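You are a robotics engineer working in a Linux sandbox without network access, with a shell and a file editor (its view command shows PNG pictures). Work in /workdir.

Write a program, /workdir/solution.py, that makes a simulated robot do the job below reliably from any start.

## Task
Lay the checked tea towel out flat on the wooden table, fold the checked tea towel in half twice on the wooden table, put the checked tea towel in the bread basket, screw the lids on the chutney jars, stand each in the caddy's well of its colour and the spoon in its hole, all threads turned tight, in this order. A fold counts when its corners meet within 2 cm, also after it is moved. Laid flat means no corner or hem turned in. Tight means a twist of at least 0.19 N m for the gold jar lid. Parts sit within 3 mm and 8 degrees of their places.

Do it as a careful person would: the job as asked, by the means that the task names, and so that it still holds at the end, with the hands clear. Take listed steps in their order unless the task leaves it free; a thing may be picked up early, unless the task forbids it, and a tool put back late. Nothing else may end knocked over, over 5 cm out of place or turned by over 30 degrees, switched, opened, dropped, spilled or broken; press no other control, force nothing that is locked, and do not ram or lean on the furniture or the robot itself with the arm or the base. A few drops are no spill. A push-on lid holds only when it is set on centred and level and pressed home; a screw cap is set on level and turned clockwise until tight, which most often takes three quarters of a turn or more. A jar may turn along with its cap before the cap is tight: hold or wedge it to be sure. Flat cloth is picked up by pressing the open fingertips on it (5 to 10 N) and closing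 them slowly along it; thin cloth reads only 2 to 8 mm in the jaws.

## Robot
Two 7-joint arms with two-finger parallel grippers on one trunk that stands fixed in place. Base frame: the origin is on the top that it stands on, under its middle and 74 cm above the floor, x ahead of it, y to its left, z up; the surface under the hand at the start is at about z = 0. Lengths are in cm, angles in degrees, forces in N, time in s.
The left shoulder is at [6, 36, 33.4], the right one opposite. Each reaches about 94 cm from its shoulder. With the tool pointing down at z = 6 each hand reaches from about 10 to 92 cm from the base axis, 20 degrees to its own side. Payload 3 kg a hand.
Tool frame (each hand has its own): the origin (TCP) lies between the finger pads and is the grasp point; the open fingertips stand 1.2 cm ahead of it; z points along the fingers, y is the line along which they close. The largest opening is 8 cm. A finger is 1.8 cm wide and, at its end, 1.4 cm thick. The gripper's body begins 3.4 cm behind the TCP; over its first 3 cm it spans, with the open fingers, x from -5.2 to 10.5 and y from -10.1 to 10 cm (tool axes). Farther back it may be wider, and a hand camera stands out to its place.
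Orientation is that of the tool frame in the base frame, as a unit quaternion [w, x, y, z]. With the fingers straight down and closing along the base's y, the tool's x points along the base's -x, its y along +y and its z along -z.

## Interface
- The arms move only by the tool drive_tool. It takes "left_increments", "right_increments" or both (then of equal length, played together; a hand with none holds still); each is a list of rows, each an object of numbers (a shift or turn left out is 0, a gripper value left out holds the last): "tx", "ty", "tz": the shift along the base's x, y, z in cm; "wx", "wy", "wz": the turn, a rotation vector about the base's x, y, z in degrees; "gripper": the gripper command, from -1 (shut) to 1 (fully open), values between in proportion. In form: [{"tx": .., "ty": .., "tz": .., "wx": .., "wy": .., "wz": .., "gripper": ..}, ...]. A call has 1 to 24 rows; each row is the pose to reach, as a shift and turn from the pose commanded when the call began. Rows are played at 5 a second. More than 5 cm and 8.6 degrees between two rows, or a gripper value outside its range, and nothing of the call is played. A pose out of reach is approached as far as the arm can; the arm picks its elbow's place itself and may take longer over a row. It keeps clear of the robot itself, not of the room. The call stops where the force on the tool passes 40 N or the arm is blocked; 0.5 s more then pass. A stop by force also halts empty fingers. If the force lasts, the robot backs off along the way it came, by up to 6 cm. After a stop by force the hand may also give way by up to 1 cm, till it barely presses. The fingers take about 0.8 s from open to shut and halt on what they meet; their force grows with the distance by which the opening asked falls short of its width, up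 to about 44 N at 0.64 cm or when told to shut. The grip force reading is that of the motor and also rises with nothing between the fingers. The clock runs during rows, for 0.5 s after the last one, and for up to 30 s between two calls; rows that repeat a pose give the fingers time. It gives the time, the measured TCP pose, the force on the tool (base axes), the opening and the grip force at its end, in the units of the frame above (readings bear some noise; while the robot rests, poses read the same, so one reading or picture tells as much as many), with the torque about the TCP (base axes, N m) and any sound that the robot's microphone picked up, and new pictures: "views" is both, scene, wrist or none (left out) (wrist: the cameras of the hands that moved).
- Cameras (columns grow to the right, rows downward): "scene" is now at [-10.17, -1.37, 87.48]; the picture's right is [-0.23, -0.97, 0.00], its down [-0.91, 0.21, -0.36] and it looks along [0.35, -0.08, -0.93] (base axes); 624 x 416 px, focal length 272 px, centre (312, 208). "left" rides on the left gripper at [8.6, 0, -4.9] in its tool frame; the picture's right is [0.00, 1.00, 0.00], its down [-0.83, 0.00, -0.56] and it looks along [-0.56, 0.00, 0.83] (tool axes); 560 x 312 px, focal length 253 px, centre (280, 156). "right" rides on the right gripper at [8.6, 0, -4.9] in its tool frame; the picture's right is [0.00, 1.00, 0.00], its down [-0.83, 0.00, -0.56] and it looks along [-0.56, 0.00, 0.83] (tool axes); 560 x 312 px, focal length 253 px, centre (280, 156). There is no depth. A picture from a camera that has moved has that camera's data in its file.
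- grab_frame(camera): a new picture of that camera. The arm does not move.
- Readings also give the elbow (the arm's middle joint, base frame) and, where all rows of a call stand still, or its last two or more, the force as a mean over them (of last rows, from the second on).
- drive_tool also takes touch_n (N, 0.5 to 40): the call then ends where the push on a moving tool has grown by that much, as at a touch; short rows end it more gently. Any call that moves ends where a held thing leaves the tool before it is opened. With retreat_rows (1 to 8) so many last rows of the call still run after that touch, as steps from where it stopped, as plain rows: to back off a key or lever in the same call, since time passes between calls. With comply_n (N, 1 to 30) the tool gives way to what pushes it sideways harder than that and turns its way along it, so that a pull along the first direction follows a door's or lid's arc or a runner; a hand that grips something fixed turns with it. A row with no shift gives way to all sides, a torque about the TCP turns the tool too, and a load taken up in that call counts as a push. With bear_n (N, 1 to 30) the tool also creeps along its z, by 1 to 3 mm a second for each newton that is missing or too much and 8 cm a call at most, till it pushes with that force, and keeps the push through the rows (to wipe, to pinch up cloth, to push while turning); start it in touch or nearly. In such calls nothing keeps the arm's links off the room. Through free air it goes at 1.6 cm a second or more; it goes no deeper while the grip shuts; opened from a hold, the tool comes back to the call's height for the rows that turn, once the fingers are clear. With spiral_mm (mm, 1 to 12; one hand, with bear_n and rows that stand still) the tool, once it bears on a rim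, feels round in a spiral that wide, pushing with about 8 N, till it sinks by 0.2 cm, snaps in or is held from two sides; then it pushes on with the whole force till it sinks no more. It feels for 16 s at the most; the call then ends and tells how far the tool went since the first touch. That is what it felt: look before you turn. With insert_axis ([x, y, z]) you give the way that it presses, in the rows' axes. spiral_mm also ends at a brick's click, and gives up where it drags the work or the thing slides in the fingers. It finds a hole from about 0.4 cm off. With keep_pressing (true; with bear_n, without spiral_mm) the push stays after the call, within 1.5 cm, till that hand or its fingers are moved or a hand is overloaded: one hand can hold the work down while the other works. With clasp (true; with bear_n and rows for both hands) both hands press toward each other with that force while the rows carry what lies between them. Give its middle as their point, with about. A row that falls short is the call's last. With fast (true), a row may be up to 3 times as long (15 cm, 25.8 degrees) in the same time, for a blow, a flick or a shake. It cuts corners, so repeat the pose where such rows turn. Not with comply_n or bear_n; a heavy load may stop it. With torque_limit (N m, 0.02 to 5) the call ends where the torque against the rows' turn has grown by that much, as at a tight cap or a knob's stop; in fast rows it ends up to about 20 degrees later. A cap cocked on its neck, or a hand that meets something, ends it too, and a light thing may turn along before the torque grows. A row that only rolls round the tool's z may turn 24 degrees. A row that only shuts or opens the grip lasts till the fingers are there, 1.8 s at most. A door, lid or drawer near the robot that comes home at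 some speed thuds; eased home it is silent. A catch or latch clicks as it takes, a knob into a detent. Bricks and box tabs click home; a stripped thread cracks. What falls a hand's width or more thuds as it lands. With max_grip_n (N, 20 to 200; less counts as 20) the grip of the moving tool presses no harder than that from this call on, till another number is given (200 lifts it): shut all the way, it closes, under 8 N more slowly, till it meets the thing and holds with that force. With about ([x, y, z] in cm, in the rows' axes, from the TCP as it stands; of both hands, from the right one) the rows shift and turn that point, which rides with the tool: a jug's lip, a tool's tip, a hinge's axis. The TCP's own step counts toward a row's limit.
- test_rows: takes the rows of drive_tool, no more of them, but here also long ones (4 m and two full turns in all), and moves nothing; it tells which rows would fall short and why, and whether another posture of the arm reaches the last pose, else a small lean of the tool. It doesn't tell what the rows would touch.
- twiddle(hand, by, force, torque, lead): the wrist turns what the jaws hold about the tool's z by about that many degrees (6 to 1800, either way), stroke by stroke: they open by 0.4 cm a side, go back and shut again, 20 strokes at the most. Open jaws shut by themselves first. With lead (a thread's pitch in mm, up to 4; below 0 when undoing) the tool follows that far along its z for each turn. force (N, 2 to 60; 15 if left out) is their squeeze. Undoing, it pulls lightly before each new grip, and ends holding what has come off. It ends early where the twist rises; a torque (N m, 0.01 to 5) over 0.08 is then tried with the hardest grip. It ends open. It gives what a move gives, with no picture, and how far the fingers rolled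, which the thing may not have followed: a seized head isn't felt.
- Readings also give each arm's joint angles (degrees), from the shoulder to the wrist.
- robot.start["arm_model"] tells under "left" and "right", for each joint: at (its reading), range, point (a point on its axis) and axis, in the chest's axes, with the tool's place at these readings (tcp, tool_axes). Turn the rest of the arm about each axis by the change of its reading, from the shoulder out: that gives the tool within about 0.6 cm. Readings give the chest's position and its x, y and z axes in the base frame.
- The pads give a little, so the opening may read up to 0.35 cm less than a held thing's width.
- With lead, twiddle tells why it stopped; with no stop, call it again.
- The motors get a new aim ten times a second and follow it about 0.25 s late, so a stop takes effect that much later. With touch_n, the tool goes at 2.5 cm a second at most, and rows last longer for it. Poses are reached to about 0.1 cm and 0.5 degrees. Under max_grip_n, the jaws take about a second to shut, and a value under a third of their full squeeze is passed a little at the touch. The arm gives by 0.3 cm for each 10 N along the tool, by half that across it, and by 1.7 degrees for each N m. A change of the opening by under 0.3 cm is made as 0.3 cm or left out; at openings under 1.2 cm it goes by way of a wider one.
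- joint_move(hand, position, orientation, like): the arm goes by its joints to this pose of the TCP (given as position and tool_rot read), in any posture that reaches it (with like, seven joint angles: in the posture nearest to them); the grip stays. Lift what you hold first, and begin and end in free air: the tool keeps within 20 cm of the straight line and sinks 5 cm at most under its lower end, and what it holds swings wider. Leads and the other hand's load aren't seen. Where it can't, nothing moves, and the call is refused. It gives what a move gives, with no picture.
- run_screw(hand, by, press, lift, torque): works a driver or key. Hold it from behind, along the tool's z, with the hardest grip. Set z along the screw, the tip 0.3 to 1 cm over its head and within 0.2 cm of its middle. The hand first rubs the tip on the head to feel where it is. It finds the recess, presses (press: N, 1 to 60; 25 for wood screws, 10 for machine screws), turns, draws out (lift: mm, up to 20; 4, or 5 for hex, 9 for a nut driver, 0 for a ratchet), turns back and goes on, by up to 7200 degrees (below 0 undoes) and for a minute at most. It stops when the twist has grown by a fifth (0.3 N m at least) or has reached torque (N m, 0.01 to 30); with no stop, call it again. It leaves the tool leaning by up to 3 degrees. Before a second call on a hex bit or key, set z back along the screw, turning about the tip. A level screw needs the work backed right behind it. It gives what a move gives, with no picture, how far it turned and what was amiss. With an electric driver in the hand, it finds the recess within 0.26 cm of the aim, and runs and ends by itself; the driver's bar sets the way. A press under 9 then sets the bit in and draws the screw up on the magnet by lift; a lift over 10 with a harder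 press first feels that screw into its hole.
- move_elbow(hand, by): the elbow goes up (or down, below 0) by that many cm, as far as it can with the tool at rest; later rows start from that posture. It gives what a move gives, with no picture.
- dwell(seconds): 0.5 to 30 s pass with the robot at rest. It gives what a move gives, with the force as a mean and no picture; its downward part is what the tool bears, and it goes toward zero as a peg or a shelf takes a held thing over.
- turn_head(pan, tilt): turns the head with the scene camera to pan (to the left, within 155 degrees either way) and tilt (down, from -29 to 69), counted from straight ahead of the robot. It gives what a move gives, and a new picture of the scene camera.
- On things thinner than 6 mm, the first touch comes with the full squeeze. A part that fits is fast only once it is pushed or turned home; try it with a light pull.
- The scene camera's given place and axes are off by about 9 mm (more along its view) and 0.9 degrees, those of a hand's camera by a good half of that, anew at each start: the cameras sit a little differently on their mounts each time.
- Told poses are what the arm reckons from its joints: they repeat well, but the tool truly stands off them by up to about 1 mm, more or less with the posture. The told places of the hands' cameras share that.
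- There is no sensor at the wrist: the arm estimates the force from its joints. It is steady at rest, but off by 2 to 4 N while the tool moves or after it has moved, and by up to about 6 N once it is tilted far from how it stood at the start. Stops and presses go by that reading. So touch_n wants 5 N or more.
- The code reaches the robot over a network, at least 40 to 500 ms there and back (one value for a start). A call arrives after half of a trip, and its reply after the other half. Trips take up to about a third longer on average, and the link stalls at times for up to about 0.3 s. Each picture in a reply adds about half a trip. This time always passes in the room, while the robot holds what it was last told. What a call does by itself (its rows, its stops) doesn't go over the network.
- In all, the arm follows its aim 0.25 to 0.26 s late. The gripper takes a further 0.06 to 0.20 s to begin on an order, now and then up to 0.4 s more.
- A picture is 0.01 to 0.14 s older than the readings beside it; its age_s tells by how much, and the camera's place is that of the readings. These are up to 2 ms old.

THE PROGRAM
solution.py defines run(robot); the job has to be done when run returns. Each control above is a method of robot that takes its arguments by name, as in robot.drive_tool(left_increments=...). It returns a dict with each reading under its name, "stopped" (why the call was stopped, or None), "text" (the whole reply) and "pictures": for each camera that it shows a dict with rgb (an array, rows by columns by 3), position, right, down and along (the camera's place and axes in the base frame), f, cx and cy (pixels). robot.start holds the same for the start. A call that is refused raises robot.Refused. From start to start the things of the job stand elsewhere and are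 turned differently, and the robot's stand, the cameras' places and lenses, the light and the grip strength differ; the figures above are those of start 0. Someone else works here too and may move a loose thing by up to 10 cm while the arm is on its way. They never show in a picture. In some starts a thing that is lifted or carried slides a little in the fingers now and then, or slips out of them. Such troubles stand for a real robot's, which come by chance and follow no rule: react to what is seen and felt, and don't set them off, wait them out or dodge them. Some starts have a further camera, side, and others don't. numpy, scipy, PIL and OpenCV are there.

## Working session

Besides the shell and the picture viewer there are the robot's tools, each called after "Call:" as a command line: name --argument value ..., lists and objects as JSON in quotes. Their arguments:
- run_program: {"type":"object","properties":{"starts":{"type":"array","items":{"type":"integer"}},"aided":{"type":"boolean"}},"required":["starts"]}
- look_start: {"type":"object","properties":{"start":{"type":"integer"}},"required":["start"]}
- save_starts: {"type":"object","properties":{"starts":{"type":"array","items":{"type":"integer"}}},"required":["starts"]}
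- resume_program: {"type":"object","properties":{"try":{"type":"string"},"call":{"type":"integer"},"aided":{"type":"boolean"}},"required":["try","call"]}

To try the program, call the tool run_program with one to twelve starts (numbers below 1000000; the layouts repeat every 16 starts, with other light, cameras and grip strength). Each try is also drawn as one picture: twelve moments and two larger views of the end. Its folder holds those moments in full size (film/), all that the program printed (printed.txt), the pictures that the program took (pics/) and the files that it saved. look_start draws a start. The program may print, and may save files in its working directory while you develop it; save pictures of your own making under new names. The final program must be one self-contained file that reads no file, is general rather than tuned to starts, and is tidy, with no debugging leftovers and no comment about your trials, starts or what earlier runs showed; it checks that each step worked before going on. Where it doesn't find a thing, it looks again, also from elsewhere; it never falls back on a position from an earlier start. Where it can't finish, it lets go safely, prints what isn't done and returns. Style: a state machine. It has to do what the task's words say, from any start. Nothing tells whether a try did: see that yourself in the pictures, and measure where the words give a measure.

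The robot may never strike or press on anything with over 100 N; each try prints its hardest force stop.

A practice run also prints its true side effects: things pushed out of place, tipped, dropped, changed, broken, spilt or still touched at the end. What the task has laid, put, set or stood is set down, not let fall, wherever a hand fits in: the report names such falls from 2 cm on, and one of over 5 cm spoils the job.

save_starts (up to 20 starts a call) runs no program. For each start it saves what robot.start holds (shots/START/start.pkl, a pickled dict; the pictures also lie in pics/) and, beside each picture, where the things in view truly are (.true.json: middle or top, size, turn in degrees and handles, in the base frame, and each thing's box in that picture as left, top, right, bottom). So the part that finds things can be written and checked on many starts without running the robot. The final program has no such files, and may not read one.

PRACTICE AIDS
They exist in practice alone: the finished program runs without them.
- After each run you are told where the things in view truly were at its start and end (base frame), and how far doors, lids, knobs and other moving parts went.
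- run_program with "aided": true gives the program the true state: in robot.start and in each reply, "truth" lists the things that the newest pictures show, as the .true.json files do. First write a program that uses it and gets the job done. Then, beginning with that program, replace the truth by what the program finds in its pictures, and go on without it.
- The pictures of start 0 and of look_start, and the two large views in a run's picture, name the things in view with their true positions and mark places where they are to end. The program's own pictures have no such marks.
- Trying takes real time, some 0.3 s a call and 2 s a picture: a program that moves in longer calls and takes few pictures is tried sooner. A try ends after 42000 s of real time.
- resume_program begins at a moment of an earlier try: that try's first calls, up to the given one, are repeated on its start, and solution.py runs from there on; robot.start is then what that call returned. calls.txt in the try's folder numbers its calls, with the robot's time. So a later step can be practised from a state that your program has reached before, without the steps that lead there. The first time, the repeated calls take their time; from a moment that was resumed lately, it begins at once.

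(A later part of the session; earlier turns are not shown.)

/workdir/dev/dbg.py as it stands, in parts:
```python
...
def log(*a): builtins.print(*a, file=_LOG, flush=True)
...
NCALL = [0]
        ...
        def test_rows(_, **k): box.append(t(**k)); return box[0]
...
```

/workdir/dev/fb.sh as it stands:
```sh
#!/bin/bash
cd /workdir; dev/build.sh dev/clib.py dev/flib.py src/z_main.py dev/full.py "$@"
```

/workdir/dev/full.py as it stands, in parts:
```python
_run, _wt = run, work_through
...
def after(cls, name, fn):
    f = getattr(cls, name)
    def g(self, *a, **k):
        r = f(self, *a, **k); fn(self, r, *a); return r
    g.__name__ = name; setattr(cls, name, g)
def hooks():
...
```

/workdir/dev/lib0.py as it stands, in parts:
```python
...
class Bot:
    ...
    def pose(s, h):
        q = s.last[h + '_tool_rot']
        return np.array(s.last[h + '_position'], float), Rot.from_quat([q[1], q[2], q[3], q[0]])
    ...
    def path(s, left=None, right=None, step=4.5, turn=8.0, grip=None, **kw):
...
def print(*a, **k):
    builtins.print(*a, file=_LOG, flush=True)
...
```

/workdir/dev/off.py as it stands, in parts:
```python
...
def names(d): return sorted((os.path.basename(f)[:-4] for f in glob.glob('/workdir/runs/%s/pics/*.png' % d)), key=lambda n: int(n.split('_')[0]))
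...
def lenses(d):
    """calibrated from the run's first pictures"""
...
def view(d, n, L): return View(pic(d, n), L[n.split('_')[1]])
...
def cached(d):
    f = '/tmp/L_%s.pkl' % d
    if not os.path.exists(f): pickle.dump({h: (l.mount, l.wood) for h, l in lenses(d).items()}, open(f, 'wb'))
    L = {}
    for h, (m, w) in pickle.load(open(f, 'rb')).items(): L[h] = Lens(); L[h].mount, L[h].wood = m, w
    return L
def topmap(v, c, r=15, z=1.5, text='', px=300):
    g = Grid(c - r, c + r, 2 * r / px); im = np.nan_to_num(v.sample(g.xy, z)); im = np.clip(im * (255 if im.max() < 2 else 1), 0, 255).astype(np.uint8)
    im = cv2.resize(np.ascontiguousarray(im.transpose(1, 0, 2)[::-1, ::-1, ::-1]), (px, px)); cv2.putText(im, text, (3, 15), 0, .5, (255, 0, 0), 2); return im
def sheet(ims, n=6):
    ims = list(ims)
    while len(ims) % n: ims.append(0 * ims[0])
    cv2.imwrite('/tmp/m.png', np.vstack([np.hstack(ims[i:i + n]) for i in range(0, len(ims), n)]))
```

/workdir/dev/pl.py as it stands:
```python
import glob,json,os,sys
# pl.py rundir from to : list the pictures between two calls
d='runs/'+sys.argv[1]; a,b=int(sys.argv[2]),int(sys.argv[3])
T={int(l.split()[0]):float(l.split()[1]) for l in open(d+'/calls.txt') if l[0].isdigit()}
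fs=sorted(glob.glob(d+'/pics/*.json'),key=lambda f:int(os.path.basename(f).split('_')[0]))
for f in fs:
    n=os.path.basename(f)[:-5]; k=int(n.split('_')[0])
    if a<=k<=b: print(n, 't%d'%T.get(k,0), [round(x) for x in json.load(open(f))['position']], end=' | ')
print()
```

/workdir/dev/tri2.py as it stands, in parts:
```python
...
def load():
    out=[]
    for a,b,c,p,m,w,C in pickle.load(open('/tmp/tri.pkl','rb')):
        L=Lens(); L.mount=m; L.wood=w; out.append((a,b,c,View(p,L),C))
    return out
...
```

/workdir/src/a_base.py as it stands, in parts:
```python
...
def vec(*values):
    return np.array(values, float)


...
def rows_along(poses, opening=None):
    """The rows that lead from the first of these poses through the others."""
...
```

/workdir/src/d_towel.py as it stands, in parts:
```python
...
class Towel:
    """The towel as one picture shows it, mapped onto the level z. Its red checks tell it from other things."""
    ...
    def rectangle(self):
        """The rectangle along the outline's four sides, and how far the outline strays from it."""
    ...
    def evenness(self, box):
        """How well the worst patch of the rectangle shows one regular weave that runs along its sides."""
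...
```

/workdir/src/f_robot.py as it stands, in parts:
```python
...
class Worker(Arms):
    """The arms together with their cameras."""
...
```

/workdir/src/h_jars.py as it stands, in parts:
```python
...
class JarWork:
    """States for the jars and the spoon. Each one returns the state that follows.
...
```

```bash
cd /workdir; cat dev/clib.py dev/flib.py dev/full.py dev/qlib.py dev/q3.py; cat dev/trace.py; cat dev/off.py
```

```text
MOUNTS = {}
def tw():
    t = true('towel'); return '' if not t else 'open %.2f top %.1f ' % (t[0]['lies_open'], t[0]['top_z']) + str(t[0]['own_corners']).replace(' ', '')
def instrument(w, T):
    _look = TowelWork.look; _over = TowelWork.look_over
    def look(self, hand, xy, *a, **k):
        return report(self, hand, _look(self, hand, xy, *a, **k))
    def over(self, xy):
        r = _over(self, xy); return r if hasattr(r, 'told') else report(self, 'over', r)
    TowelWork.look_over = over
    def report(self, hand, r):
        s = ''; r.told = 1
        if r.found:
            b, st = r.rectangle(); s = '%s %.1fx%.1f y%.1f s%.2f e%.2f' % (b.centre, b.depth, b.breadth, b.yaw, st, r.evenness(b) if min(b.depth, b.breadth) > 8 else 0) + ' ' + ' '.join('(%.1f,%.1f|%.2f)' % (*c.xy, c.likeness) for c in r.corners(.6))
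        log('   look', hand[0], r.found and r.whole, s, '\n        ', tw(), spreadc() if self.stage > 2 else ''); return r
    TowelWork.look = look
    _p = Worker.pinch
    def pinch(self, g, *a, **k):
        try: return _p(self, g, *a, **k)
        finally: log('   pinch', *['%s %s w%.2f' % (h[0], g[h][[0, 1, 3]], self.width(h)) for h in g])
    Worker.pinch = pinch
    _t = TowelWork.tauten
    def taut(self, l):
        r = _t(self, l); log('   taut %.1f' % r, self.worker.force('left')); return r
    TowelWork.tauten = taut
def machine(w, T, state, limit=14, stop=()):
    n = 0
    while state and n < limit and state.__name__ not in stop:
        n += 1; log(state.__name__, w.reading['time_s'], 'call', NCALL[0])
        try: state = state()
        except Setback as e:
            log('SETBACK', e)
            try: T.recover()
            except Setback as e: log('SETBACK in recover', e)
            state = T.survey
    log('end', w.reading['time_s'], 'call', NCALL[0], round(time.time() - _T0))
    pickle.dump(TRUTH.get('all'), open('truth.pkl', 'wb'))
def restore(robot):
    """dev/resume.txt: one line per resume, 'rundir stage laid state stop1,stop2'"""
    spec = open('/workdir/dev/resume.txt').read().split('\n')[variant()].split(); log(spec)
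    w = Worker(robot); w.reading = dict(w.reading); w.reading['pictures'] = pickle.load(open('/workdir/shots/0/start.pkl', 'rb'))['pictures']
    J = JarWork(w); T = TowelWork(w); instrument(w, T)
    for line in open('/workdir/runs/%s/log.txt' % spec[0]):
        k, _, v = line.partition(' ')
        if k in ('MOUNTS', 'WOOD', 'POSTS'): log(line.strip()); v = eval(v)
        if k == 'MOUNTS':
            for l, m in zip(w.lenses.values(), v): l.mount = np.array(m)
        if k == 'WOOD':
            for l, m in zip(w.lenses.values(), v): l.wood = np.array(m)
        if k == 'POSTS': w.posts = {'tray': [tuple(p) for p in v]}
    T.place = CLEAR_AREA if len(spec) < 5 or "EDGE" not in spec[-1] else vec(50, 45); T.stage = int(spec[1]); T.laid = bool(int(spec[2])); NCALL[0] = int(spec[3])
    if 'left_position' not in w.reading: w.call('dwell', seconds=0.5)
    return w, J, T, spec[4:]
def see(w, tag):
    w.call('grab_frame', camera='scene'); log('  ', tag, tw())
def watch(w):
    _c, _g = Worker.carry, Worker.grip
    def carry(self, *a, **k):
        _c(self, *a, **k); see(self, 'carried')
    def grip(self, h, o, **k):
        if o == 0: self.view(h)
        _g(self, h, o, **k); log('   grip', h, o, self.width(h))
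    Worker.carry, Worker.grip = carry, grip
def spreadc():
    t = true('towel')
    if not t: return ''
    c = np.array(t[0]['own_corners']); return 'SPREAD %.2f' % np.linalg.norm(c[:, None] - c, axis=2).max()
def see(w, tag):
    w.call('grab_frame', camera='scene'); log('  ', tag, tw(), spreadc())
def go(T, n, state='survey'): _wt(T, getattr(T, state), T.survey, n)
def offs(w, tag, cam='scene'):
    w.call('grab_frame', camera=cam); t = true('towel')
    if not t: log('  ', tag, 'unseen'); return
    c = np.array(t[0]['own_corners']); log('  ', tag, 'c2', c[2], *['%d:(%.1f,%.1f,%.1f)' % (i, *(c[i] - c[2])) for i in (3, 0, 1)], spreadc(), 'mid', t[0]['centre'], 'w %.2f %.2f' % (w.width('left'), w.width('right')), 'call', NCALL[0])
_run, _wt = run, work_through
def hook(cls, name, after=None):
    f = getattr(cls, name)
    def g(self, *a, **k):
        if name == 'survey' and time.time() - _T0 > LIMIT[0] * 60 and self.stage == CRUMPLED or time.time() - _T0 > LIMIT[1] * 60: raise SystemExit
        if name == 'take_spoon' and not LIMIT[2]: raise SystemExit
        log(name, getattr(self, 'colour', ''), self.worker.reading['time_s'], 'call', NCALL[0])
        try: r = f(self, *a, **k)
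        except Setback as e: log('SETBACK', e); raise
        if after: after(self)
        return r
    g.__name__ = name; setattr(cls, name, g)
def after(cls, name, fn):
    f = getattr(cls, name)
    def g(self, *a, **k):
        r = f(self, *a, **k); fn(self, r, *a); return r
    g.__name__ = name; setattr(cls, name, g)
def hooks():
    instrument(None, None)
    for n in 'survey hang_from_corner stretch_diagonal spread_from_edge spread_from_side lay_flat smooth bring_back fold_once turn_strip stretch_strip open_flap fold_again take_corners hand_over recover fetch smooth_in_basket stroke_corner'.split():
        if hasattr(TowelWork, n): hook(TowelWork, n)
    hook(TowelWork, 'put_in_basket'); hook(TowelWork, 'check_basket', lambda T: log('   BASKET', T.basket.centre, T.basket.yaw, tw(), spreadc()))
    for n in 'get_ready set_upright take_spoon cap_jar screw_lid reseat_lid stand_jar stand_spoon pick_up_spoon straighten_spoon check_result recover'.split(): hook(JarWork, n)
    after(Worker, 'scoop', lambda w, r, pins, *a: (log('   scoop', *['%s %s w%.2f' % (h[0], pins[h][:2], w.width(h)) for h in pins]), [w.view(h) for h in pins if VIEWS and len(pins) == 1]))
    _wo, _pg = TowelWork.wipe_open, Worker.play_grips
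    def wo(T, fold, flap):
        w = T.worker
        def pg(w, *a):
            r = _pg(w, *a)
            if 'out of reach' in w.reading['text']: log('   SHORT', w.reading['text'].split('\n')[-1][:150])
            if TRUTH and VIEWS: [w.view(h) for h in HANDS]; rel(fold, 'step')
            return r
        if TRUTH: w.call('grab_frame', camera='scene'); rel(fold, 'low flap %.2f' % flap)
        Worker.play_grips = pg
        try: _wo(T, fold, flap)
        finally: Worker.play_grips = _pg
        if TRUTH: w.call('grab_frame', camera='scene'); rel(fold, 'wiped')
        LAST[:] = [fold]
    TowelWork.wipe_open = wo
    after(TowelWork, 'fold_once', lambda T, r: (T.worker.call('grab_frame', camera='scene'), rel(LAST[0], 'pressed')) if TRUTH else 0)
    after(TowelWork, 'hand_over', lambda T, r: offs(T.worker, 'given', 'right') if TRUTH else 0)
    after(Worker, 'release', lambda w, r, h, *a: offs(w, 'free', 'right') if TRUTH and a == (3.0, 8.0) else 0)
    after(TowelWork, 'far_edge', lambda T, r, g, *a: log('   far_edge', g, r[0] - g, '%.1f' % heading(r[1])))
    after(Worker, 'press_down', lambda w, r, t, o: log('   press', *['%s F%.1f dz%.2f r%.2f' % (h[0], w.force(h)[2], w.pose(h)[2] - t[h][2], w.pose(h)[5] - t[h][5]) for h in t]))
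    after(Worker, 'shut_gently', lambda w, r, h, *a: offs(w, 'shut', h) if TRUTH else 0)
    after(TowelWork, 'let_go_outward', lambda T, r: offs(T.worker, 'let go', 'left') if TRUTH else 0)
    _g = Worker.grip
    def grip(self, h, o, **k):
        _g(self, h, o, **k)
        if o == 0: log('   grip', h, self.width(h))
    Worker.grip = grip
    _fb = find_basket
    def fb(view, near, reach):
        r = _fb(view, near, reach); t = [x for x in true('basket') if 'centre' in x]
        log('   basket', r and (r.centre, r.yaw), t and (t[0]['centre'][:2], t[0]['yaw'] + 90)); return r
    globals()['find_basket'] = fb
def rel(fold, tag):
    t = true('towel')
    if not t: return
    c = np.array(t[0]['own_corners']); E = np.array([fold.way, left_of(fold.way)]).T; q = (c[:, :2] - fold.origin) @ E
    log('  ', tag, *['%d:(%.1f,%.1f|%.1f)' % (i, *q[i], c[i, 2]) for i in range(4)], spreadc() if abs(fold.way[1]) > .7 else '')
LAST = []
VIEWS = False
LIMIT = (35, 80, True)
def work_through(work, state, *a):
    if isinstance(work, TowelWork):
        w = work.worker; log('MOUNTS', [l.mount.tolist() for l in w.lenses.values()]); log('WOOD', [l.wood.tolist() for l in w.lenses.values()]); log('POSTS', np.array(w.posts['tray']).tolist())
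    return _wt(work, state, *a)
def run(robot):
    hooks()
    import traceback, sys; sys.stdout = _LOG
    try: _run(robot)
    except SystemExit: pass
    except Exception: log(traceback.format_exc()); builtins.print('CRASH', file=sys.__stdout__)
    finally:
        log('end call', NCALL[0], round(time.time() - _T0)); pickle.dump(TRUTH.get('all'), open('truth.pkl', 'wb'))
def resumed(robot, d, stage, place, jars=()):
    import sys; sys.stdout = _LOG
    hooks()
    w = Worker(robot); w.reading = dict(w.reading); w.reading['pictures'] = pickle.load(open('/workdir/shots/0/start.pkl', 'rb'))['pictures']
    T = TowelWork(w)
    for h, (m, wood) in pickle.load(open('/workdir/dev/L/L_%s.pkl' % d, 'rb')).items():
        if h in w.lenses: w.lenses[h].mount, w.lenses[h].wood = m, wood
    w.posts['tray'] = [(*xy, *size) for xy in jars for size in ((5.0, 2.7), (2.7, 5.7))]
    T.stage, T.place = stage, vec(*place)
    if 'left_position' not in w.reading: w.call('dwell', seconds=0.5)
    return w, T
def snap(w, tag, *cams):
    for c in cams:
        try: w.call('grab_frame', camera=c)
        except Setback: pass
    log('   snap', tag, NCALL[0], tw(), spreadc())
def guarded(f):
    def run(robot):
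        import traceback
        try: f(robot)
        except Exception: log(traceback.format_exc())
        log('end', NCALL[0], round(time.time() - _T0))
    return run
@guarded
def run(robot):
    w, T = resumed(robot, '202_start81', CRUMPLED, (18, -59))
    _m = Worker.move
    def move(self, *a, **k):
        r = _m(self, *a, **k); log('   move', np.atleast_2d(k['right'])[[0, -1]].round(1).tolist(), self.force('right'))
        if k.get('step') == 1.0: self.view('right')
        return r
    Worker.move = move
    state = T.check_basket
    while state: state = state()
exec(open('/workdir/dev/off.py').read())
# trace.py run_start:first:last ... : maps of the survey pictures
cv2.setNumThreads(1); ims=[]
for spec in sys.argv[1:]:
    d,a,b=spec.split(':'); L=cached(d)
    for n in names(d):
        k=int(n.split('_')[0])
        if not int(a)<=k<=int(b) or not n.endswith('left'): continue
        if json.load(open('/workdir/runs/%s/pics/%s.json'%(d,n)))['position'][2]<33: continue
        v=view(d,n,L); T=Towel(v,vec(54,32),32); t=''
        if T.found:
            box,s=T.rectangle(); e=T.evenness(box) if min(box.depth,box.breadth)>8 else 0; t='s%.1f e%.2f'%(s,e)
            print(d[-2:],k,box.centre.round(1),'%.1fx%.1f y%.1f'%(box.depth,box.breadth,box.yaw),t,end=' | ')
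        ims.append(topmap(v,vec(54,31),26,.15,'%s %d %s'%(d.split('start')[1],k,t),270))
sheet(ims,7)
import glob, json, os, sys, cv2, numpy as np
exec(''.join(open(f).read() for f in sorted(glob.glob('/workdir/src/[a-h]_*.py'))))
sys.path.insert(0, '/workdir/dev')
from data import grid as montage
np.set_printoptions(precision=2, suppress=True, linewidth=200)
def names(d): return sorted((os.path.basename(f)[:-4] for f in glob.glob('/workdir/runs/%s/pics/*.png' % d)), key=lambda n: int(n.split('_')[0]))
def pic(d, n):
    f = '/workdir/runs/%s/pics/%s' % (d, n); j = json.load(open(f + '.json')); j['rgb'] = cv2.imread(f + '.png')[..., ::-1].copy(); return j
def lenses(d):
    """calibrated from the run's first pictures"""
    L = {h: Lens() for h in HANDS}; L['scene'] = Lens()
    for h in HANDS:
        S = []
        for n in [n for n in names(d) if n.endswith(h) and 0 < int(n.split('_')[0]) < 60][:7]:
            v = View(pic(d, n), L[h]); w = find_empty_wells(v, BENCH, 25)
            if w is not None: S.append((v, np.array(w)))
        calibrate(L[h], S)
    return L
def view(d, n, L): return View(pic(d, n), L[n.split('_')[1]])
import pickle
def cached(d):
    f = '/tmp/L_%s.pkl' % d
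    if not os.path.exists(f): pickle.dump({h: (l.mount, l.wood) for h, l in lenses(d).items()}, open(f, 'wb'))
    L = {}
    for h, (m, w) in pickle.load(open(f, 'rb')).items(): L[h] = Lens(); L[h].mount, L[h].wood = m, w
    return L
def topmap(v, c, r=15, z=1.5, text='', px=300):
    g = Grid(c - r, c + r, 2 * r / px); im = np.nan_to_num(v.sample(g.xy, z)); im = np.clip(im * (255 if im.max() < 2 else 1), 0, 255).astype(np.uint8)
    im = cv2.resize(np.ascontiguousarray(im.transpose(1, 0, 2)[::-1, ::-1, ::-1]), (px, px)); cv2.putText(im, text, (3, 15), 0, .5, (255, 0, 0), 2); return im
def sheet(ims, n=6):
    ims = list(ims)
    while len(ims) % n: ims.append(0 * ims[0])
    cv2.imwrite('/tmp/m.png', np.vstack([np.hstack(ims[i:i + n]) for i in range(0, len(ims), n)]))
```

```bash
cd /workdir; sed -n 730,810p runs/208_start99/calls.txt | grep -v test_rows; python3 dev/pl.py 208_start99 720 9000; ls runs/208_start99/film
```

```text
730 1332.8 s drive_tool
731 1334.6 s drive_tool
732 1336.0 s drive_tool
733 1336.9 s drive_tool
734 1339.2 s drive_tool
735 1340.4 s drive_tool
736 1341.2 s move_elbow
737 1342.8 s move_elbow
740 1349.6 s drive_tool
741 1349.7 s grab_frame
743 1352.9 s drive_tool
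745 1355.6 s drive_tool
746 1355.7 s grab_frame
747 1356.5 s drive_tool
748 1358.7 s drive_tool
749 1360.3 s drive_tool
750 1361.1 s drive_tool
751 1362.4 s drive_tool
752 1363.8 s drive_tool
773 1365.8 s move_elbow
774 1366.9 s move_elbow
795 1368.9 s move_elbow
796 1369.8 s move_elbow
799 1375.5 s drive_tool
800 1376.7 s drive_tool
801 1379.0 s drive_tool
802 1380.1 s drive_tool
803 1381.3 s drive_tool
804 1382.1 s move_elbow
805 1383.0 s move_elbow
720_right t1311 [22, 10, 36] | 726_left t1323 [22, 10, 36] | 729_left t1330 [19, 8, 26] | 736_left t1341 [20, 14, 25] | 746_right t1355 [22, 10, 36] | 751_right t1362 [6, 15, 14] | 760_right t1364 [31, 18, 21] | 768_right t1364 [31, 18, 21] | 800_right t1376 [22, 10, 36] | 805_right t1383 [11, 9, 16] | 
00_0s.png
01_56s.png
02_123s.png
03_216s.png
04_339s.png
05_527s.png
06_813s.png
07_1010s.png
08_1246s.png
09_1533s.png
10_1982s.png
11_2355s.png
```

View /workdir/runs/208_start99/film.png

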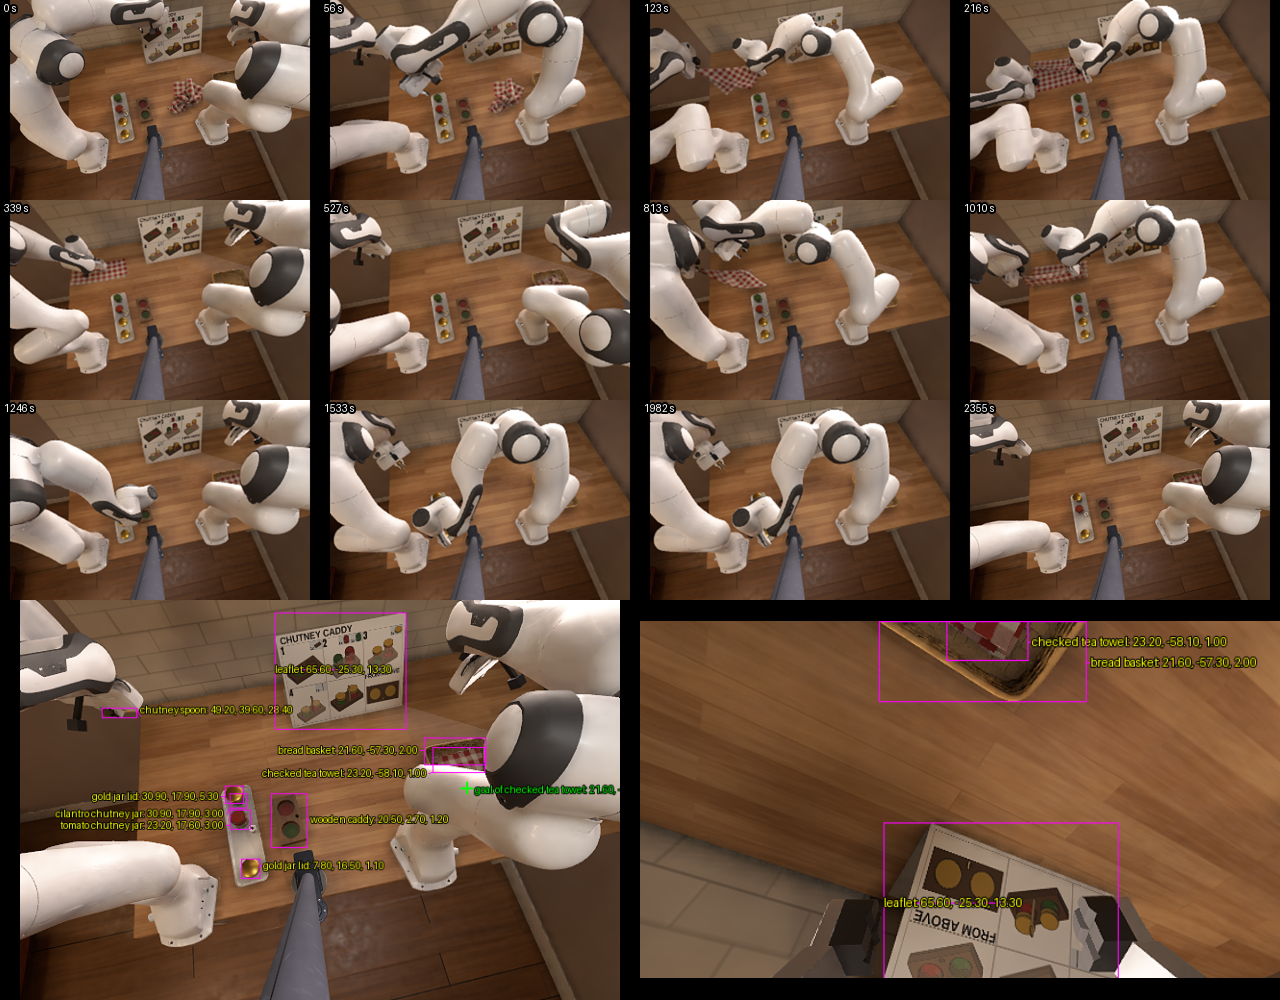

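```bash
cd /workdir; cat dev/build.sh dev/lib0.py 2>/dev/null | head -80; cat > dev/u1.py <<'EOF'
@guarded
def run(robot):
    import sys; sys.stdout = _LOG
    hooks()
    w = Worker(robot); J = JarWork(w); n = [0]
    def reaches(self, hand, path):
        corners = [self.pose(hand)] + list(np.atleast_2d(np.array(path, float)))
        poses = corners[:1]
        for a, b in zip(corners, corners[1:]):
            count = math.ceil(max(np.abs(b - a)[3:].sum() / 60.0, 1e-3))
            poses += [a + (b - a) * i / count for i in range(1, count + 1)]
        reply = self.robot.test_rows(**{hand + "_increments": rows_along(poses)})
        ok = hand + " hand would fall short" not in reply
        if not ok and self.pose(hand)[0] < 14:
            n[0] += 1
            if n[0] < 6: log('  SHORT', np.round(poses, 1).tolist(), self.reading[hand + '_joint angles'], self.reading[hand + '_elbow'], str(reply)[:900])
            if n[0] > 45: raise KeyError
        return ok
    Worker.reaches = reaches
    after(JarWork, 'take_lid', lambda J, r, *a: log('  took', J.taken_at, w.reading['right_joint angles'], w.reading['right_elbow'], 'call', NCALL[0]))
    _wt(J, J.get_ready, J.get_ready, 4)
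    log('MOUNTS', [l.mount.tolist() for l in w.lenses.values()]); log('WOOD', [l.wood.tolist() for l in w.lenses.values()])
    _wt(J, J.choose_step, J.choose_step, 8)
EOF
dev/fb.sh dev/qlib.py dev/u1.py
```

```text
#!/bin/bash
cd /workdir; cat src/[a-y]_*.py dev/dbg.py "$@" > solution.py; python3 -m py_compile solution.py && (python3 -m pyflakes solution.py 2>/dev/null | head)
import math, time, json, pickle
import numpy as np, cv2
from scipy.spatial.transform import Rotation as Rot, Slerp

def down(yaw=0.0, lean=0.0, roll=0.0):
    return (Rot.from_euler('z', yaw, degrees=True) * Rot.from_euler('y', -lean, degrees=True) * Rot.from_euler('x', roll, degrees=True)
            * Rot.from_quat([0, 1, 0, 0]))
def tip(R, dirdeg, ang):
    """tip the fingers by ang toward world direction dirdeg"""
    a = math.radians(dirdeg)
    return Rot.from_rotvec(np.array([math.sin(a), -math.cos(a), 0]) * math.radians(ang)) * R
G = lambda w: float(np.clip(w / 4 - 1, -1, 1))
V = lambda *a: np.array(a, float)

class Bot:
    def __init__(s, robot):
        s.r = robot; s.last = robot.start; s.truth = robot.start.get('truth'); s.t0 = time.time()
    def pose(s, h):
        q = s.last[h + '_tool_rot']
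        return np.array(s.last[h + '_position'], float), Rot.from_quat([q[1], q[2], q[3], q[0]])
    def call(s, name, **kw):
        out = getattr(s.r, name)(**kw)
        if 'left_position' in out: s.last = out
        if out.get('truth'): s.truth = out['truth']
        return out
    def path(s, left=None, right=None, step=4.5, turn=8.0, grip=None, **kw):
        T = {h: t for h, t in (('left', left), ('right', right)) if t is not None}
        cur = {h: s.pose(h) for h in T}; seq = {h: [] for h in T}; prev = dict(cur)
        for k in range(len(next(iter(T.values())))):
            n = 1
            for h in T:
                p, R = T[h][k]; p0, R0 = prev[h]
                n = max(n, math.ceil(np.linalg.norm(np.array(p) - p0) / step - 1e-6), math.ceil(math.degrees((R * R0.inv()).magnitude()) / turn))
            for h in T:
                p, R = T[h][k]; p = np.array(p, float); p0, R0 = prev[h]; rv = (R * R0.inv()).as_rotvec()
                seq[h] += [(p0 + (p - p0) * i / n, Rot.from_rotvec(rv * i / n) * R0) for i in range(1, n + 1)]
                prev[h] = (p, R)
        N = len(seq[h])
        for a in range(0, N, 24):
            args = {}
            for h in T:
                p0, R0 = cur[h]; rows = []
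                for p, R in seq[h][a:a + 24]:
                    row = dict(zip(('tx', 'ty', 'tz', 'wx', 'wy', 'wz'), map(float, np.r_[p - p0, (R * R0.inv()).as_rotvec(degrees=True)])))
                    if grip is not None: row['gripper'] = G(grip) if not isinstance(grip, dict) else G(grip[h])
                    rows.append(row)
                args[h + '_increments'] = rows; cur[h] = seq[h][a:a + 24][-1]
            k = dict(kw)
            if a + 24 < N: k.pop('views', None)
            out = s.call('drive_tool', **args, **k)
            if out['stopped']:
                print('STOP', out['stopped'][:150]); break
        else:
            for h in T:
                e = np.linalg.norm(s.pose(h)[0] - prev[h][0])
                if e > 0.8: print('SHORT', h, round(e, 2), s.last[h + '_joint angles'])
        return out
    def go(s, left=None, right=None, **kw):
        return s.path(left=left and [left], right=right and [right], **kw)
    def one(s, h, p, R=None, **kw):
        return s.go(**{h: (p, R if R is not None else s.pose(h)[1])}, **kw)
    def rel(s, h, d, **kw):
        p, R = s.pose(h); return s.one(h, p + np.array(d), R, **kw)
    def grip(s, hs, w, n=2, **kw):
        hs = [hs] if isinstance(hs, str) else hs
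        return s.call('drive_tool', **{h + '_increments': [dict(gripper=G(w))] * n for h in hs}, **kw)
    def show(s, tag=''):
        L = s.last
        print(tag, 't', L['time_s'], 'real', round(time.time() - s.t0), *[f"| {h[0]} {L[h+'_position']} F{L[h+'_ft_force']} w{L[h+'_width']} g{L[h+'_gripper_force']}" for h in ('left', 'right')])
    def pic(s, cam):
        return s.call('grab_frame', camera=cam)
    def tw(s):
        for t in s.truth or []:
            if 'towel' in t['name']: return t
    def corners(s):
        return np.array(s.tw()['own_corners'])
    def ptw(s, tag=''):
        t = s.tw()
```

Call:
run_program --starts '[99]'

```text
start 99: the program ran to its end; ended at 211 s after 201 calls; force stops 0; side effects: chutney spoon is still touched; picture: runs/209_start99/film.png
truly, at the start (base frame, cm): checked tea towel middle [22.6, -24.2, 1.8], its own corners [[19.6, -16.6, 0.1], [14.1, -22.2, 2.0], [29.0, -35.4, 0.3], [36.9, -20.6, 0.1]], 31% lying open; wooden table top [36.9, -26.2, 0.0], turned -90.0 degrees; bread basket top [21.6, -57.3, 0.5], turned -91.0 degrees; wooden caddy middle [20.5, 2.7, 1.2], turned -87.0 degrees; cilantro chutney jar middle [31.0, 18.0, 3.0], turned -86.0 degrees; tomato chutney jar middle [23.2, 17.5, 3.0], turned -86.0 degrees; chutney spoon middle [19.5, 14.1, 6.3], turned -86.0 degrees; gold jar lid middle [15.4, 17.0, 1.1], turned -86.0 degrees; gold jar lid middle [7.7, 16.5, 1.1], turned -86.0 degrees; leaflet middle [65.6, -25.3, 13.3], turned -88.0 degrees; bread basket middle [21.6, -57.3, 2.0], turned -91.0 degrees
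truly, at the end (base frame, cm): checked tea towel middle [22.6, -24.2, 1.8], its own corners [[19.6, -16.6, 0.1], [14.1, -22.2, 2.0], [29.0, -35.4, 0.3], [36.9, -20.6, 0.1]], 31% lying open; wooden table top [36.9, -26.2, 0.0], turned -90.0 degrees; bread basket top [21.6, -57.3, 0.5], turned -91.0 degrees; wooden caddy middle [20.5, 2.7, 1.2], turned -87.0 degrees; cilantro chutney jar middle [30.9, 18.1, 3.0], turned 50.0 degrees; tomato chutney jar middle [23.3, 17.6, 3.0], turned -86.0 degrees; chutney spoon middle [55.0, 36.9, 9.0], turned 50.0 degrees; gold jar lid middle [30.9, 18.1, 5.3], turned 131.0 degrees; gold jar lid middle [7.7, 16.6, 1.1], turned -87.0 degrees; narrow dish middle [19.4, 17.4, 1.3], turned -86.0 degrees
```

```bash
cd /workdir; cat runs/209_start99/log.txt | cut -c1-1400
```

```text
get_ready green 0.0 call 0
MOUNTS [[-0.03629983459140084, 0.28748188111267037, 0.43088037584159433, 0.021258457559557627, -0.6250561146421351, -0.04478737702551589], [-0.6895096567099588, 0.16858138624293487, -0.7159160247753485, 0.4943059974705966, 0.21235274086277708, 0.7331664844328921]]
WOOD [[0.3646430969238281, 0.40032339096069336], [0.2588615417480469, 0.32790660858154297]]
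take_spoon green 61.2 call 39
   grip left 0.78
cap_jar green 97.5 call 58
   grip right 5.3
  took [15.51 17.01  2.31 15.13 12.03 -0.09] [52.6, 35.5, 25.1, 125.1, -60.2, 28.6, 112.9] [18.12, -14.5, 54.82] call 66
screw_lid green 122.7 call 73
cap_jar red 184.6 call 101
   grip right 5.34
  took [  7.6   16.67   2.18 112.84  -0.09   0.35] [43.8, 41.3, 39.6, 125.6, -52.5, 31.8, 11.0] [20.91, -14.47, 53.02] call 109
  SHORT [[7.6, 16.6, 9.8, 112.8, -0.1, 0.3], [7.6, 16.6, 11.0, 112.8, -0.1, 0.3], [17.7, 19.3, 12.1, 78.9, -11.0, 0.2], [27.7, 22.0, 13.2, 45.0, -22.0, 0.0], [27.7, 22.0, 13.2, 45.0, -22.0, 0.0]] [35.4, 31.7, 50.3, 129.3, -41.7, 37.1, 3.9] [19.5, -18.61, 57.51] {'stopped': None, 'text': 'right hand would fall short: row 1, 2, 3, 4 (row 1: the arm would meet the other arm; short by 1.2 cm and 0.0 degrees; another posture of the arm reaches the last pose)', 'right hand would fall short': 'row 1, 2, 3, 4 (row 1: the arm would meet the other arm; short by 1.2 cm and 0.0 degrees; another posture of the arm reaches the last pose)', 'pictures': {}}
  SHORT [[7.6, 16.6, 9.8, 112.8, -0.1, 0.3], [7.6, 16.6, 11.0, 112.8, -0.1, 0.3], [25.0, 6.0, 18.0, 112.8, -0.1, 0.3], [25.0, 6.0, 18.0, 80.0, 0.0, 0.0], [27.7, 22.0, 13.2, 45.0, -22.0, 0.0], [27.7, 22.0, 13.2, 45.0, -22.0, 0.0], [27.7, 22.0, 13.2, 45.0, -22.0, 0.0]] [35.4, 31.7, 50.3, 129.3, -41.7, 37.1, 3.9] [19.5, -18.61, 57.51] {'stopped': None, 'text': 'right hand would fall short: row 1 (row 1: the arm would meet the other arm; short by 1.2 cm and 0.0 degrees; another posture of the arm reaches the last pose)', 'right hand would fall short': 'row 1 (row 1: the arm would meet the other arm; short by 1.2 cm and 0.0 degrees; another posture of the arm reaches the last pose)', 'pictures': {}}
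  SHORT [[7.6, 16.6, 9.8, 112.8, -0.1, 0.3], [7.6, 16.6, 11.8, 112.8, -0.1, 0.3], [14.1, 2.0, 13.8, 112.8, -0.1, 0.3], [14.1, 2.0, 13.8, 112.8, -0.1, 0.3], [20.9, 12.0, 13.5, 78.9, -11.0, 0.2], [27.7, 22.0, 13.2, 45.0, -22.0, 0.0], [27.7, 22.0, 13.2, 45.0, -22.0, 0.0]] [35.4, 31.7, 50.3, 129.3, -41.7, 37.1, 3.9] [19.5, -18.61, 57.51] {'stopped': None, 'text': 'right hand would fall short: row 1 (row 1: the arm would meet the other arm; short by 2.0 cm and 0.0 degrees; another posture of the arm reaches the last pose)', 'right hand would fall short': 'row 1 (row 1: the arm would meet the other arm; short by 2.0 cm and 0.0 degrees; another posture of the arm reaches the last pose)', 'pictures': {}}
  SHORT [[7.6, 16.6, 9.8, 112.8, -0.1, 0.3], [7.6, 16.6, 11.8, 112.8, -0.1, 0.3], [-10.4, 16.6, 13.8, 112.8, -0.1, 0.3], [-10.4, 16.6, 13.8, 112.8, -0.1, 0.3], [8.7, 19.3, 13.5, 78.9, -11.0, 0.2], [27.7, 22.0, 13.2, 45.0, -22.0, 0.0], [27.7, 22.0, 13.2, 45.0, -22.0, 0.0]] [35.4, 31.7, 50.3, 129.3, -41.7, 37.1, 3.9] [19.5, -18.61, 57.51] {'stopped': None, 'text': 'right hand would fall short: row 1, 2, 3, 4, 5, 6 (row 1: the arm would meet the other arm; short by 2.0 cm and 0.0 degrees; another posture of the arm reaches the last pose)', 'right hand would fall short': 'row 1, 2, 3, 4, 5, 6 (row 1: the arm would meet the other arm; short by 2.0 cm and 0.0 degrees; another posture of the arm reaches the last pose)', 'pictures': {}}
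  SHORT [[7.6, 16.6, 9.8, 112.8, -0.1, 0.3], [7.6, 16.6, 11.0, 112.8, -0.1, 0.3], [14.9, 17.3, 11.7, 78.6, -7.4, 0.2], [22.2, 18.0, 12.5, 44.3, -14.7, 0.1], [29.4, 18.7, 13.2, 10.0, -22.0, 0.0], [29.4, 18.7, 13.2, 10.0, -22.0, 0.0]] [35.4, 31.7, 50.3, 129.3, -41.7, 37.1, 3.9] [19.5, -18.61, 57.51] {'stopped': None, 'text': 'right hand would fall short: row 1, 2, 3, 4, 5 (row 1: the arm would meet the other arm; short by 1.2 cm and 0.0 degrees; another posture of the arm reaches the last pose)', 'right hand would fall short': 'row 1, 2, 3, 4, 5 (row 1: the arm would meet the other arm; short by 1.2 cm and 0.0 degrees; another posture of the arm reaches the last pose)', 'pictures': {}}
SETBACK the right hand cannot reach [27.7, 22.0, 13.2, 45.0, -22.0, 0.0]
cap_jar: the right hand cannot reach [27.7, 22.0, 13.2, 45.0, -22.0, 0.0]
recover red 203.3 call 114
SETBACK the right hand fell short of [7.6, 16.7, 12.0, 112.8, -0.1, 0.3]
end 120 273
```

```bash
cd /workdir; cat dev/bk.py; for s in 89 90 91 92 93 94 95 96 97 98 99 116; do echo -n "$s: "; tail -1 runs/208_start$s/calls.txt; done; python3 dev/trace.py 208_start92:100:330
```

```text
exec(open('/workdir/dev/off.py').read())
d=sys.argv[1]; L=cached('202_'+d.split('_')[1]); ims=[]
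for n in names(d)[int(sys.argv[2]):]:
    j=pic(d,n)
    if abs(j['position'][2]-42)<1.5:
        v=view(d,n,L); T=Towel(v,vec(21,-57),z=1.5); box,s=T.rectangle(); ims.append(topmap(v,vec(*j['position'][:2]),16,text='%s e%.2f n%.1f'%(n[:3],T.evenness(box),T.notch(box)),px=312))
    else: ims.append(j['rgb'][:,124:436,::-1][:312].copy())
sheet(ims,min(6,len(ims)))
89: 513 960.4 s move_elbow
90: 522 860.4 s move_elbow
91: 632 1186.3 s move_elbow
92: 759 1542.1 s move_elbow
93: 610 1174.7 s move_elbow
94: 502 833.8 s move_elbow
95: 508 898.0 s move_elbow
96: 614 1209.0 s move_elbow
97: 512 1077.3 s move_elbow
98: 657 1049.1 s move_elbow
99: 7674 2354.6 s move_elbow
116: 506 946.2 s move_elbow
92 131 [49.7 28.7] 19.6x37.9 y-1.9 s8.4 e0.13 | 92 159 [56.  28.4] 24.9x39.2 y1.4 s7.1 e0.16 | 92 189 [54.9 29.2] 31.8x39.8 y0.0 s0.6 e0.91 | 92 198 [59.2 29.8] 32.1x39.6 y0.0 s0.4 e0.92 | 92 238 [56.2 29.5] 16.1x40.1 y-1.3 s0.5 e0.93 | 92 248 [46.5 41.2] 40.2x16.2 y-11.3 s0.4 e0.94 | 92 256 [46. 45.] 40.1x16.2 y1.6 s0.9 e0.95 | 92 272 [56.  45.5] 19.7x16.4 y-0.1 s4.5 e0.30 | 92 281 [61.6 41.5] 20.7x16.5 y6.0 s1.5 e0.66 | 92 291 [61.7 41.4] 21.1x16.8 y4.5 s1.9 e0.61 | 92 300 [61.7 41.4] 21.1x16.8 y4.3 s1.9 e0.60 | 92 325 [55.1 39.6] 12.6x30.3 y-40.2 s4.5 e0.24 | 
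```

View /tmp/m.png

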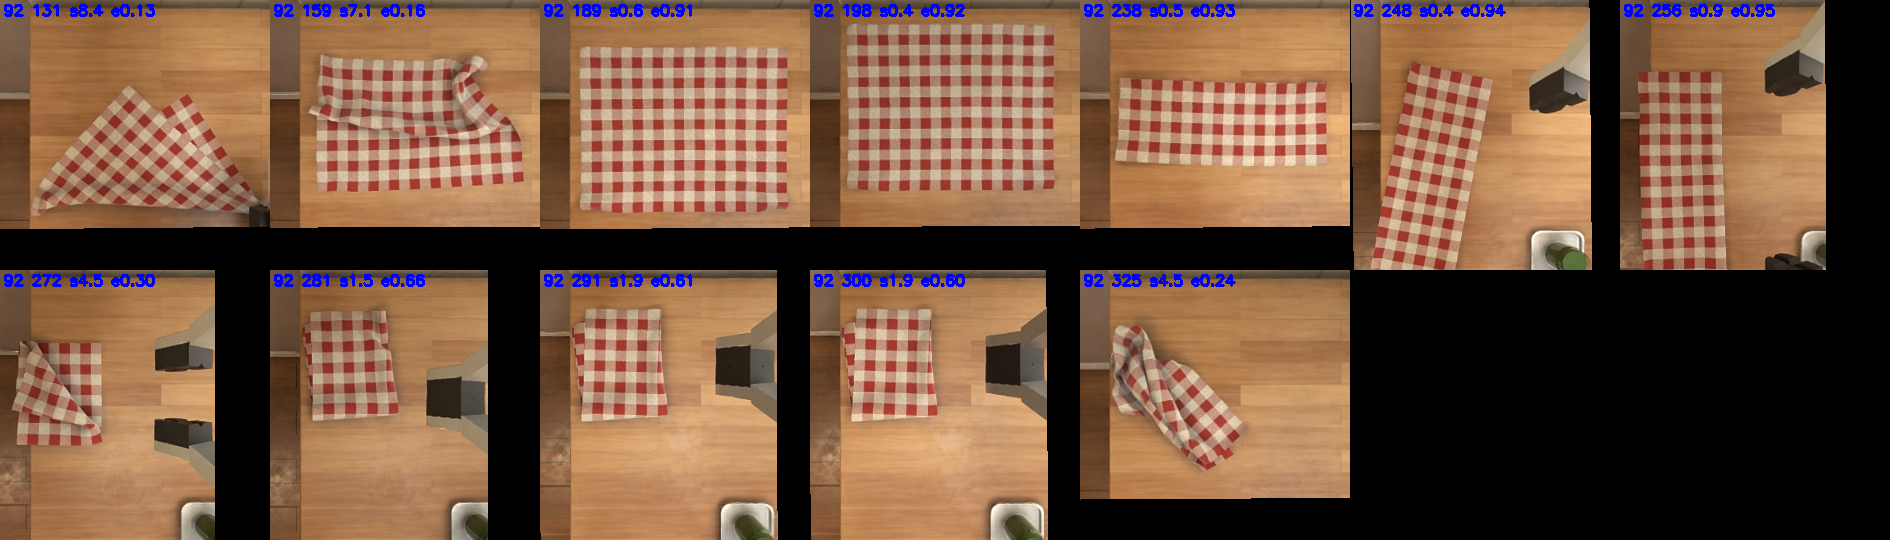

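```bash
cd /workdir; cat > dev/sw.py <<'EOF'
exec(open('/workdir/dev/off.py').read())
from multiprocessing import Pool
cv2.setNumThreads(1)
def one(d):
    L=cached(d); out=[]; ims=[]
    for n in names(d):
        k=int(n.split('_')[0])
        if k<150 or not n.endswith('left'): continue
        p=json.load(open('/workdir/runs/%s/pics/%s.json'%(d,n)))['position']
        if p[2]<33 or p[1]<34 or p[0]<50: continue
        v=view(d,n,L); T=Towel(v,vec(56,42),25)
        if not T.found: continue
        box,s=T.rectangle()
        if not (15<box.depth<26 and 12<box.breadth<21): continue
        e=T.evenness(box); out.append('%d(%.1f,%.1f)y%.0f e%.2f'%(k,*box.centre,box.yaw,e))
        ims.append(topmap(v,box.centre,14,.5,'%s %d e%.2f'%(d.split('start')[1],k,e),190))
    return d,out,ims[:2]
ds=[os.path.basename(x) for r in sys.argv[1:] for x in sorted(glob.glob('/workdir/runs/%s_start*'%r))]
with Pool(6) as P: R=P.map(one,ds)
for d,o,_ in R: print(d,*o)
sheet(sum((r[2] for r in R),[]),10)
EOF
nproc; time python3 dev/sw.py 202 208
```

```text
2
202_start77 574(56.2,45.1)y-2 e0.42 582(56.7,45.0)y-3 e0.91 590(56.8,40.9)y-2 e0.92 599(55.6,45.1)y0 e0.91
202_start78 270(56.0,45.4)y-0 e0.25 279(57.1,45.4)y0 e0.92 287(57.0,41.4)y1 e0.92 295(55.5,45.3)y1 e0.92
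202_start79 276(56.1,45.5)y-2 e0.22 285(57.0,45.4)y-1 e0.92 293(57.0,41.3)y-1 e0.92 302(55.5,45.2)y-1 e0.91
202_start80 667(56.0,45.7)y-2 e0.35 675(56.0,45.6)y-3 e0.91 683(56.0,41.1)y-2 e0.91 691(55.6,45.2)y-0 e0.91 1038(56.0,45.5)y-2 e0.22 1046(56.8,45.2)y-3 e0.90 1055(56.8,40.9)y-3 e0.91 1063(55.5,45.2)y1 e0.90
202_start81 268(55.9,44.8)y-1 e0.32 276(56.3,45.3)y-1 e0.94 285(56.3,41.2)y-1 e0.94 293(55.5,45.1)y-0 e0.93 702(56.2,45.5)y-5 e0.26 710(56.2,45.3)y-6 e0.92 718(56.3,40.7)y-5 e0.91 726(55.5,45.1)y-0 e0.92
202_start82 269(56.1,45.6)y-3 e0.32 277(56.7,45.4)y-3 e0.92 286(56.7,40.7)y-2 e0.93 294(55.6,45.1)y0 e0.93 651(55.8,45.4)y-1 e0.28 660(56.0,45.3)y-1 e0.92 668(56.1,41.0)y-1 e0.91 676(55.6,45.2)y0 e0.92
202_start83 663(56.2,45.5)y-3 e0.25 672(56.6,45.3)y-3 e0.93 680(56.6,40.8)y-3 e0.92 688(55.5,45.1)y0 e0.93
202_start84 274(55.9,45.0)y-2 e0.39 283(56.2,45.2)y-1 e0.94 291(56.1,41.3)y-1 e0.94 299(55.5,45.1)y0 e0.93 1033(56.0,45.3)y-3 e0.28 1041(56.2,45.3)y-2 e0.91 1049(56.3,41.0)y-2 e0.92 1057(55.5,45.2)y-1 e0.91
202_start85 270(56.0,45.4)y-1 e0.29 279(56.5,45.5)y-0 e0.90 287(56.5,41.2)y1 e0.91 295(55.5,45.3)y1 e0.90
202_start86 258(55.9,45.3)y0 e0.39 267(56.4,45.3)y0 e0.93 275(56.4,41.2)y0 e0.92 283(55.5,45.1)y1 e0.92
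202_start87 299(56.1,45.2)y-0 e0.34 307(57.0,45.1)y-0 e0.94 316(57.0,41.4)y-0 e0.93 324(55.6,45.0)y0 e0.93
202_start88 281(56.0,45.4)y-1 e0.18 290(56.7,45.3)y-1 e0.93 298(56.7,41.3)y-1 e0.92 306(55.5,45.2)y0 e0.92
208_start116 270(56.2,45.3)y-0 e0.29 279(58.3,44.9)y1 e0.85 287(58.2,41.2)y1 e0.85 296(55.6,45.1)y-0 e0.83
208_start89 283(56.1,45.4)y-2 e0.16 292(57.4,45.2)y2 e0.93 300(57.4,40.8)y2 e0.94 309(55.5,45.2)y0 e0.93
208_start90 269(56.0,45.3)y-1 e0.42 278(56.6,45.4)y-0 e0.91 286(56.7,41.2)y-0 e0.93 295(55.5,45.1)y-0 e0.91
208_start91 288(56.0,44.9)y-2 e0.38 297(56.5,45.1)y-0 e0.91 305(56.5,41.1)y-0 e0.92 314(55.5,45.2)y-0 e0.92
208_start92 272(56.0,45.5)y-0 e0.32 281(61.6,41.5)y6 e0.66 291(61.7,41.5)y5 e0.60 300(61.7,41.4)y4 e0.60 538(56.3,45.7)y-4 e0.40 546(56.3,45.6)y-5 e0.92 554(56.3,40.6)y-5 e0.92 562(55.6,45.2)y0 e0.94
208_start93 370(55.9,45.1)y-3 e0.44 379(56.2,45.4)y-2 e0.90 387(56.1,41.1)y-1 e0.92 396(55.6,45.2)y0 e0.93
208_start94 270(56.0,45.4)y0 e0.25 279(56.7,45.3)y0 e0.92 287(56.8,41.3)y0 e0.93 295(55.5,45.2)y0 e0.93
208_start95 268(55.9,45.2)y-0 e0.18 277(57.4,45.1)y3 e0.93 285(57.3,40.8)y3 e0.93 294(55.6,45.2)y0 e0.92
208_start96 288(56.0,45.4)y0 e0.42 296(56.5,45.4)y1 e0.94 305(56.5,41.4)y1 e0.94 313(55.7,45.3)y0 e0.93
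208_start97 276(56.0,45.4)y-2 e0.25 285(56.3,45.4)y-1 e0.92 293(56.3,41.1)y-1 e0.92 302(55.4,45.2)y0 e0.93
208_start98 263(56.0,45.3)y-0 e0.27 271(56.3,45.3)y-0 e0.92 280(56.3,41.1)y-0 e0.91 288(55.6,45.2)y1 e0.90
208_start99 264(56.1,45.5)y-0 e0.19 272(57.1,45.3)y1 e0.92 281(57.1,41.5)y1 e0.91 289(55.6,45.2)y1 e0.91 661(56.3,45.8)y-3 e0.39 669(56.3,45.5)y-4 e0.92 677(56.4,40.7)y-4 e0.92 685(55.6,45.0)y-0 e0.91
real	0m15.061s
user	0m27.491s
sys	0m1.795s
```

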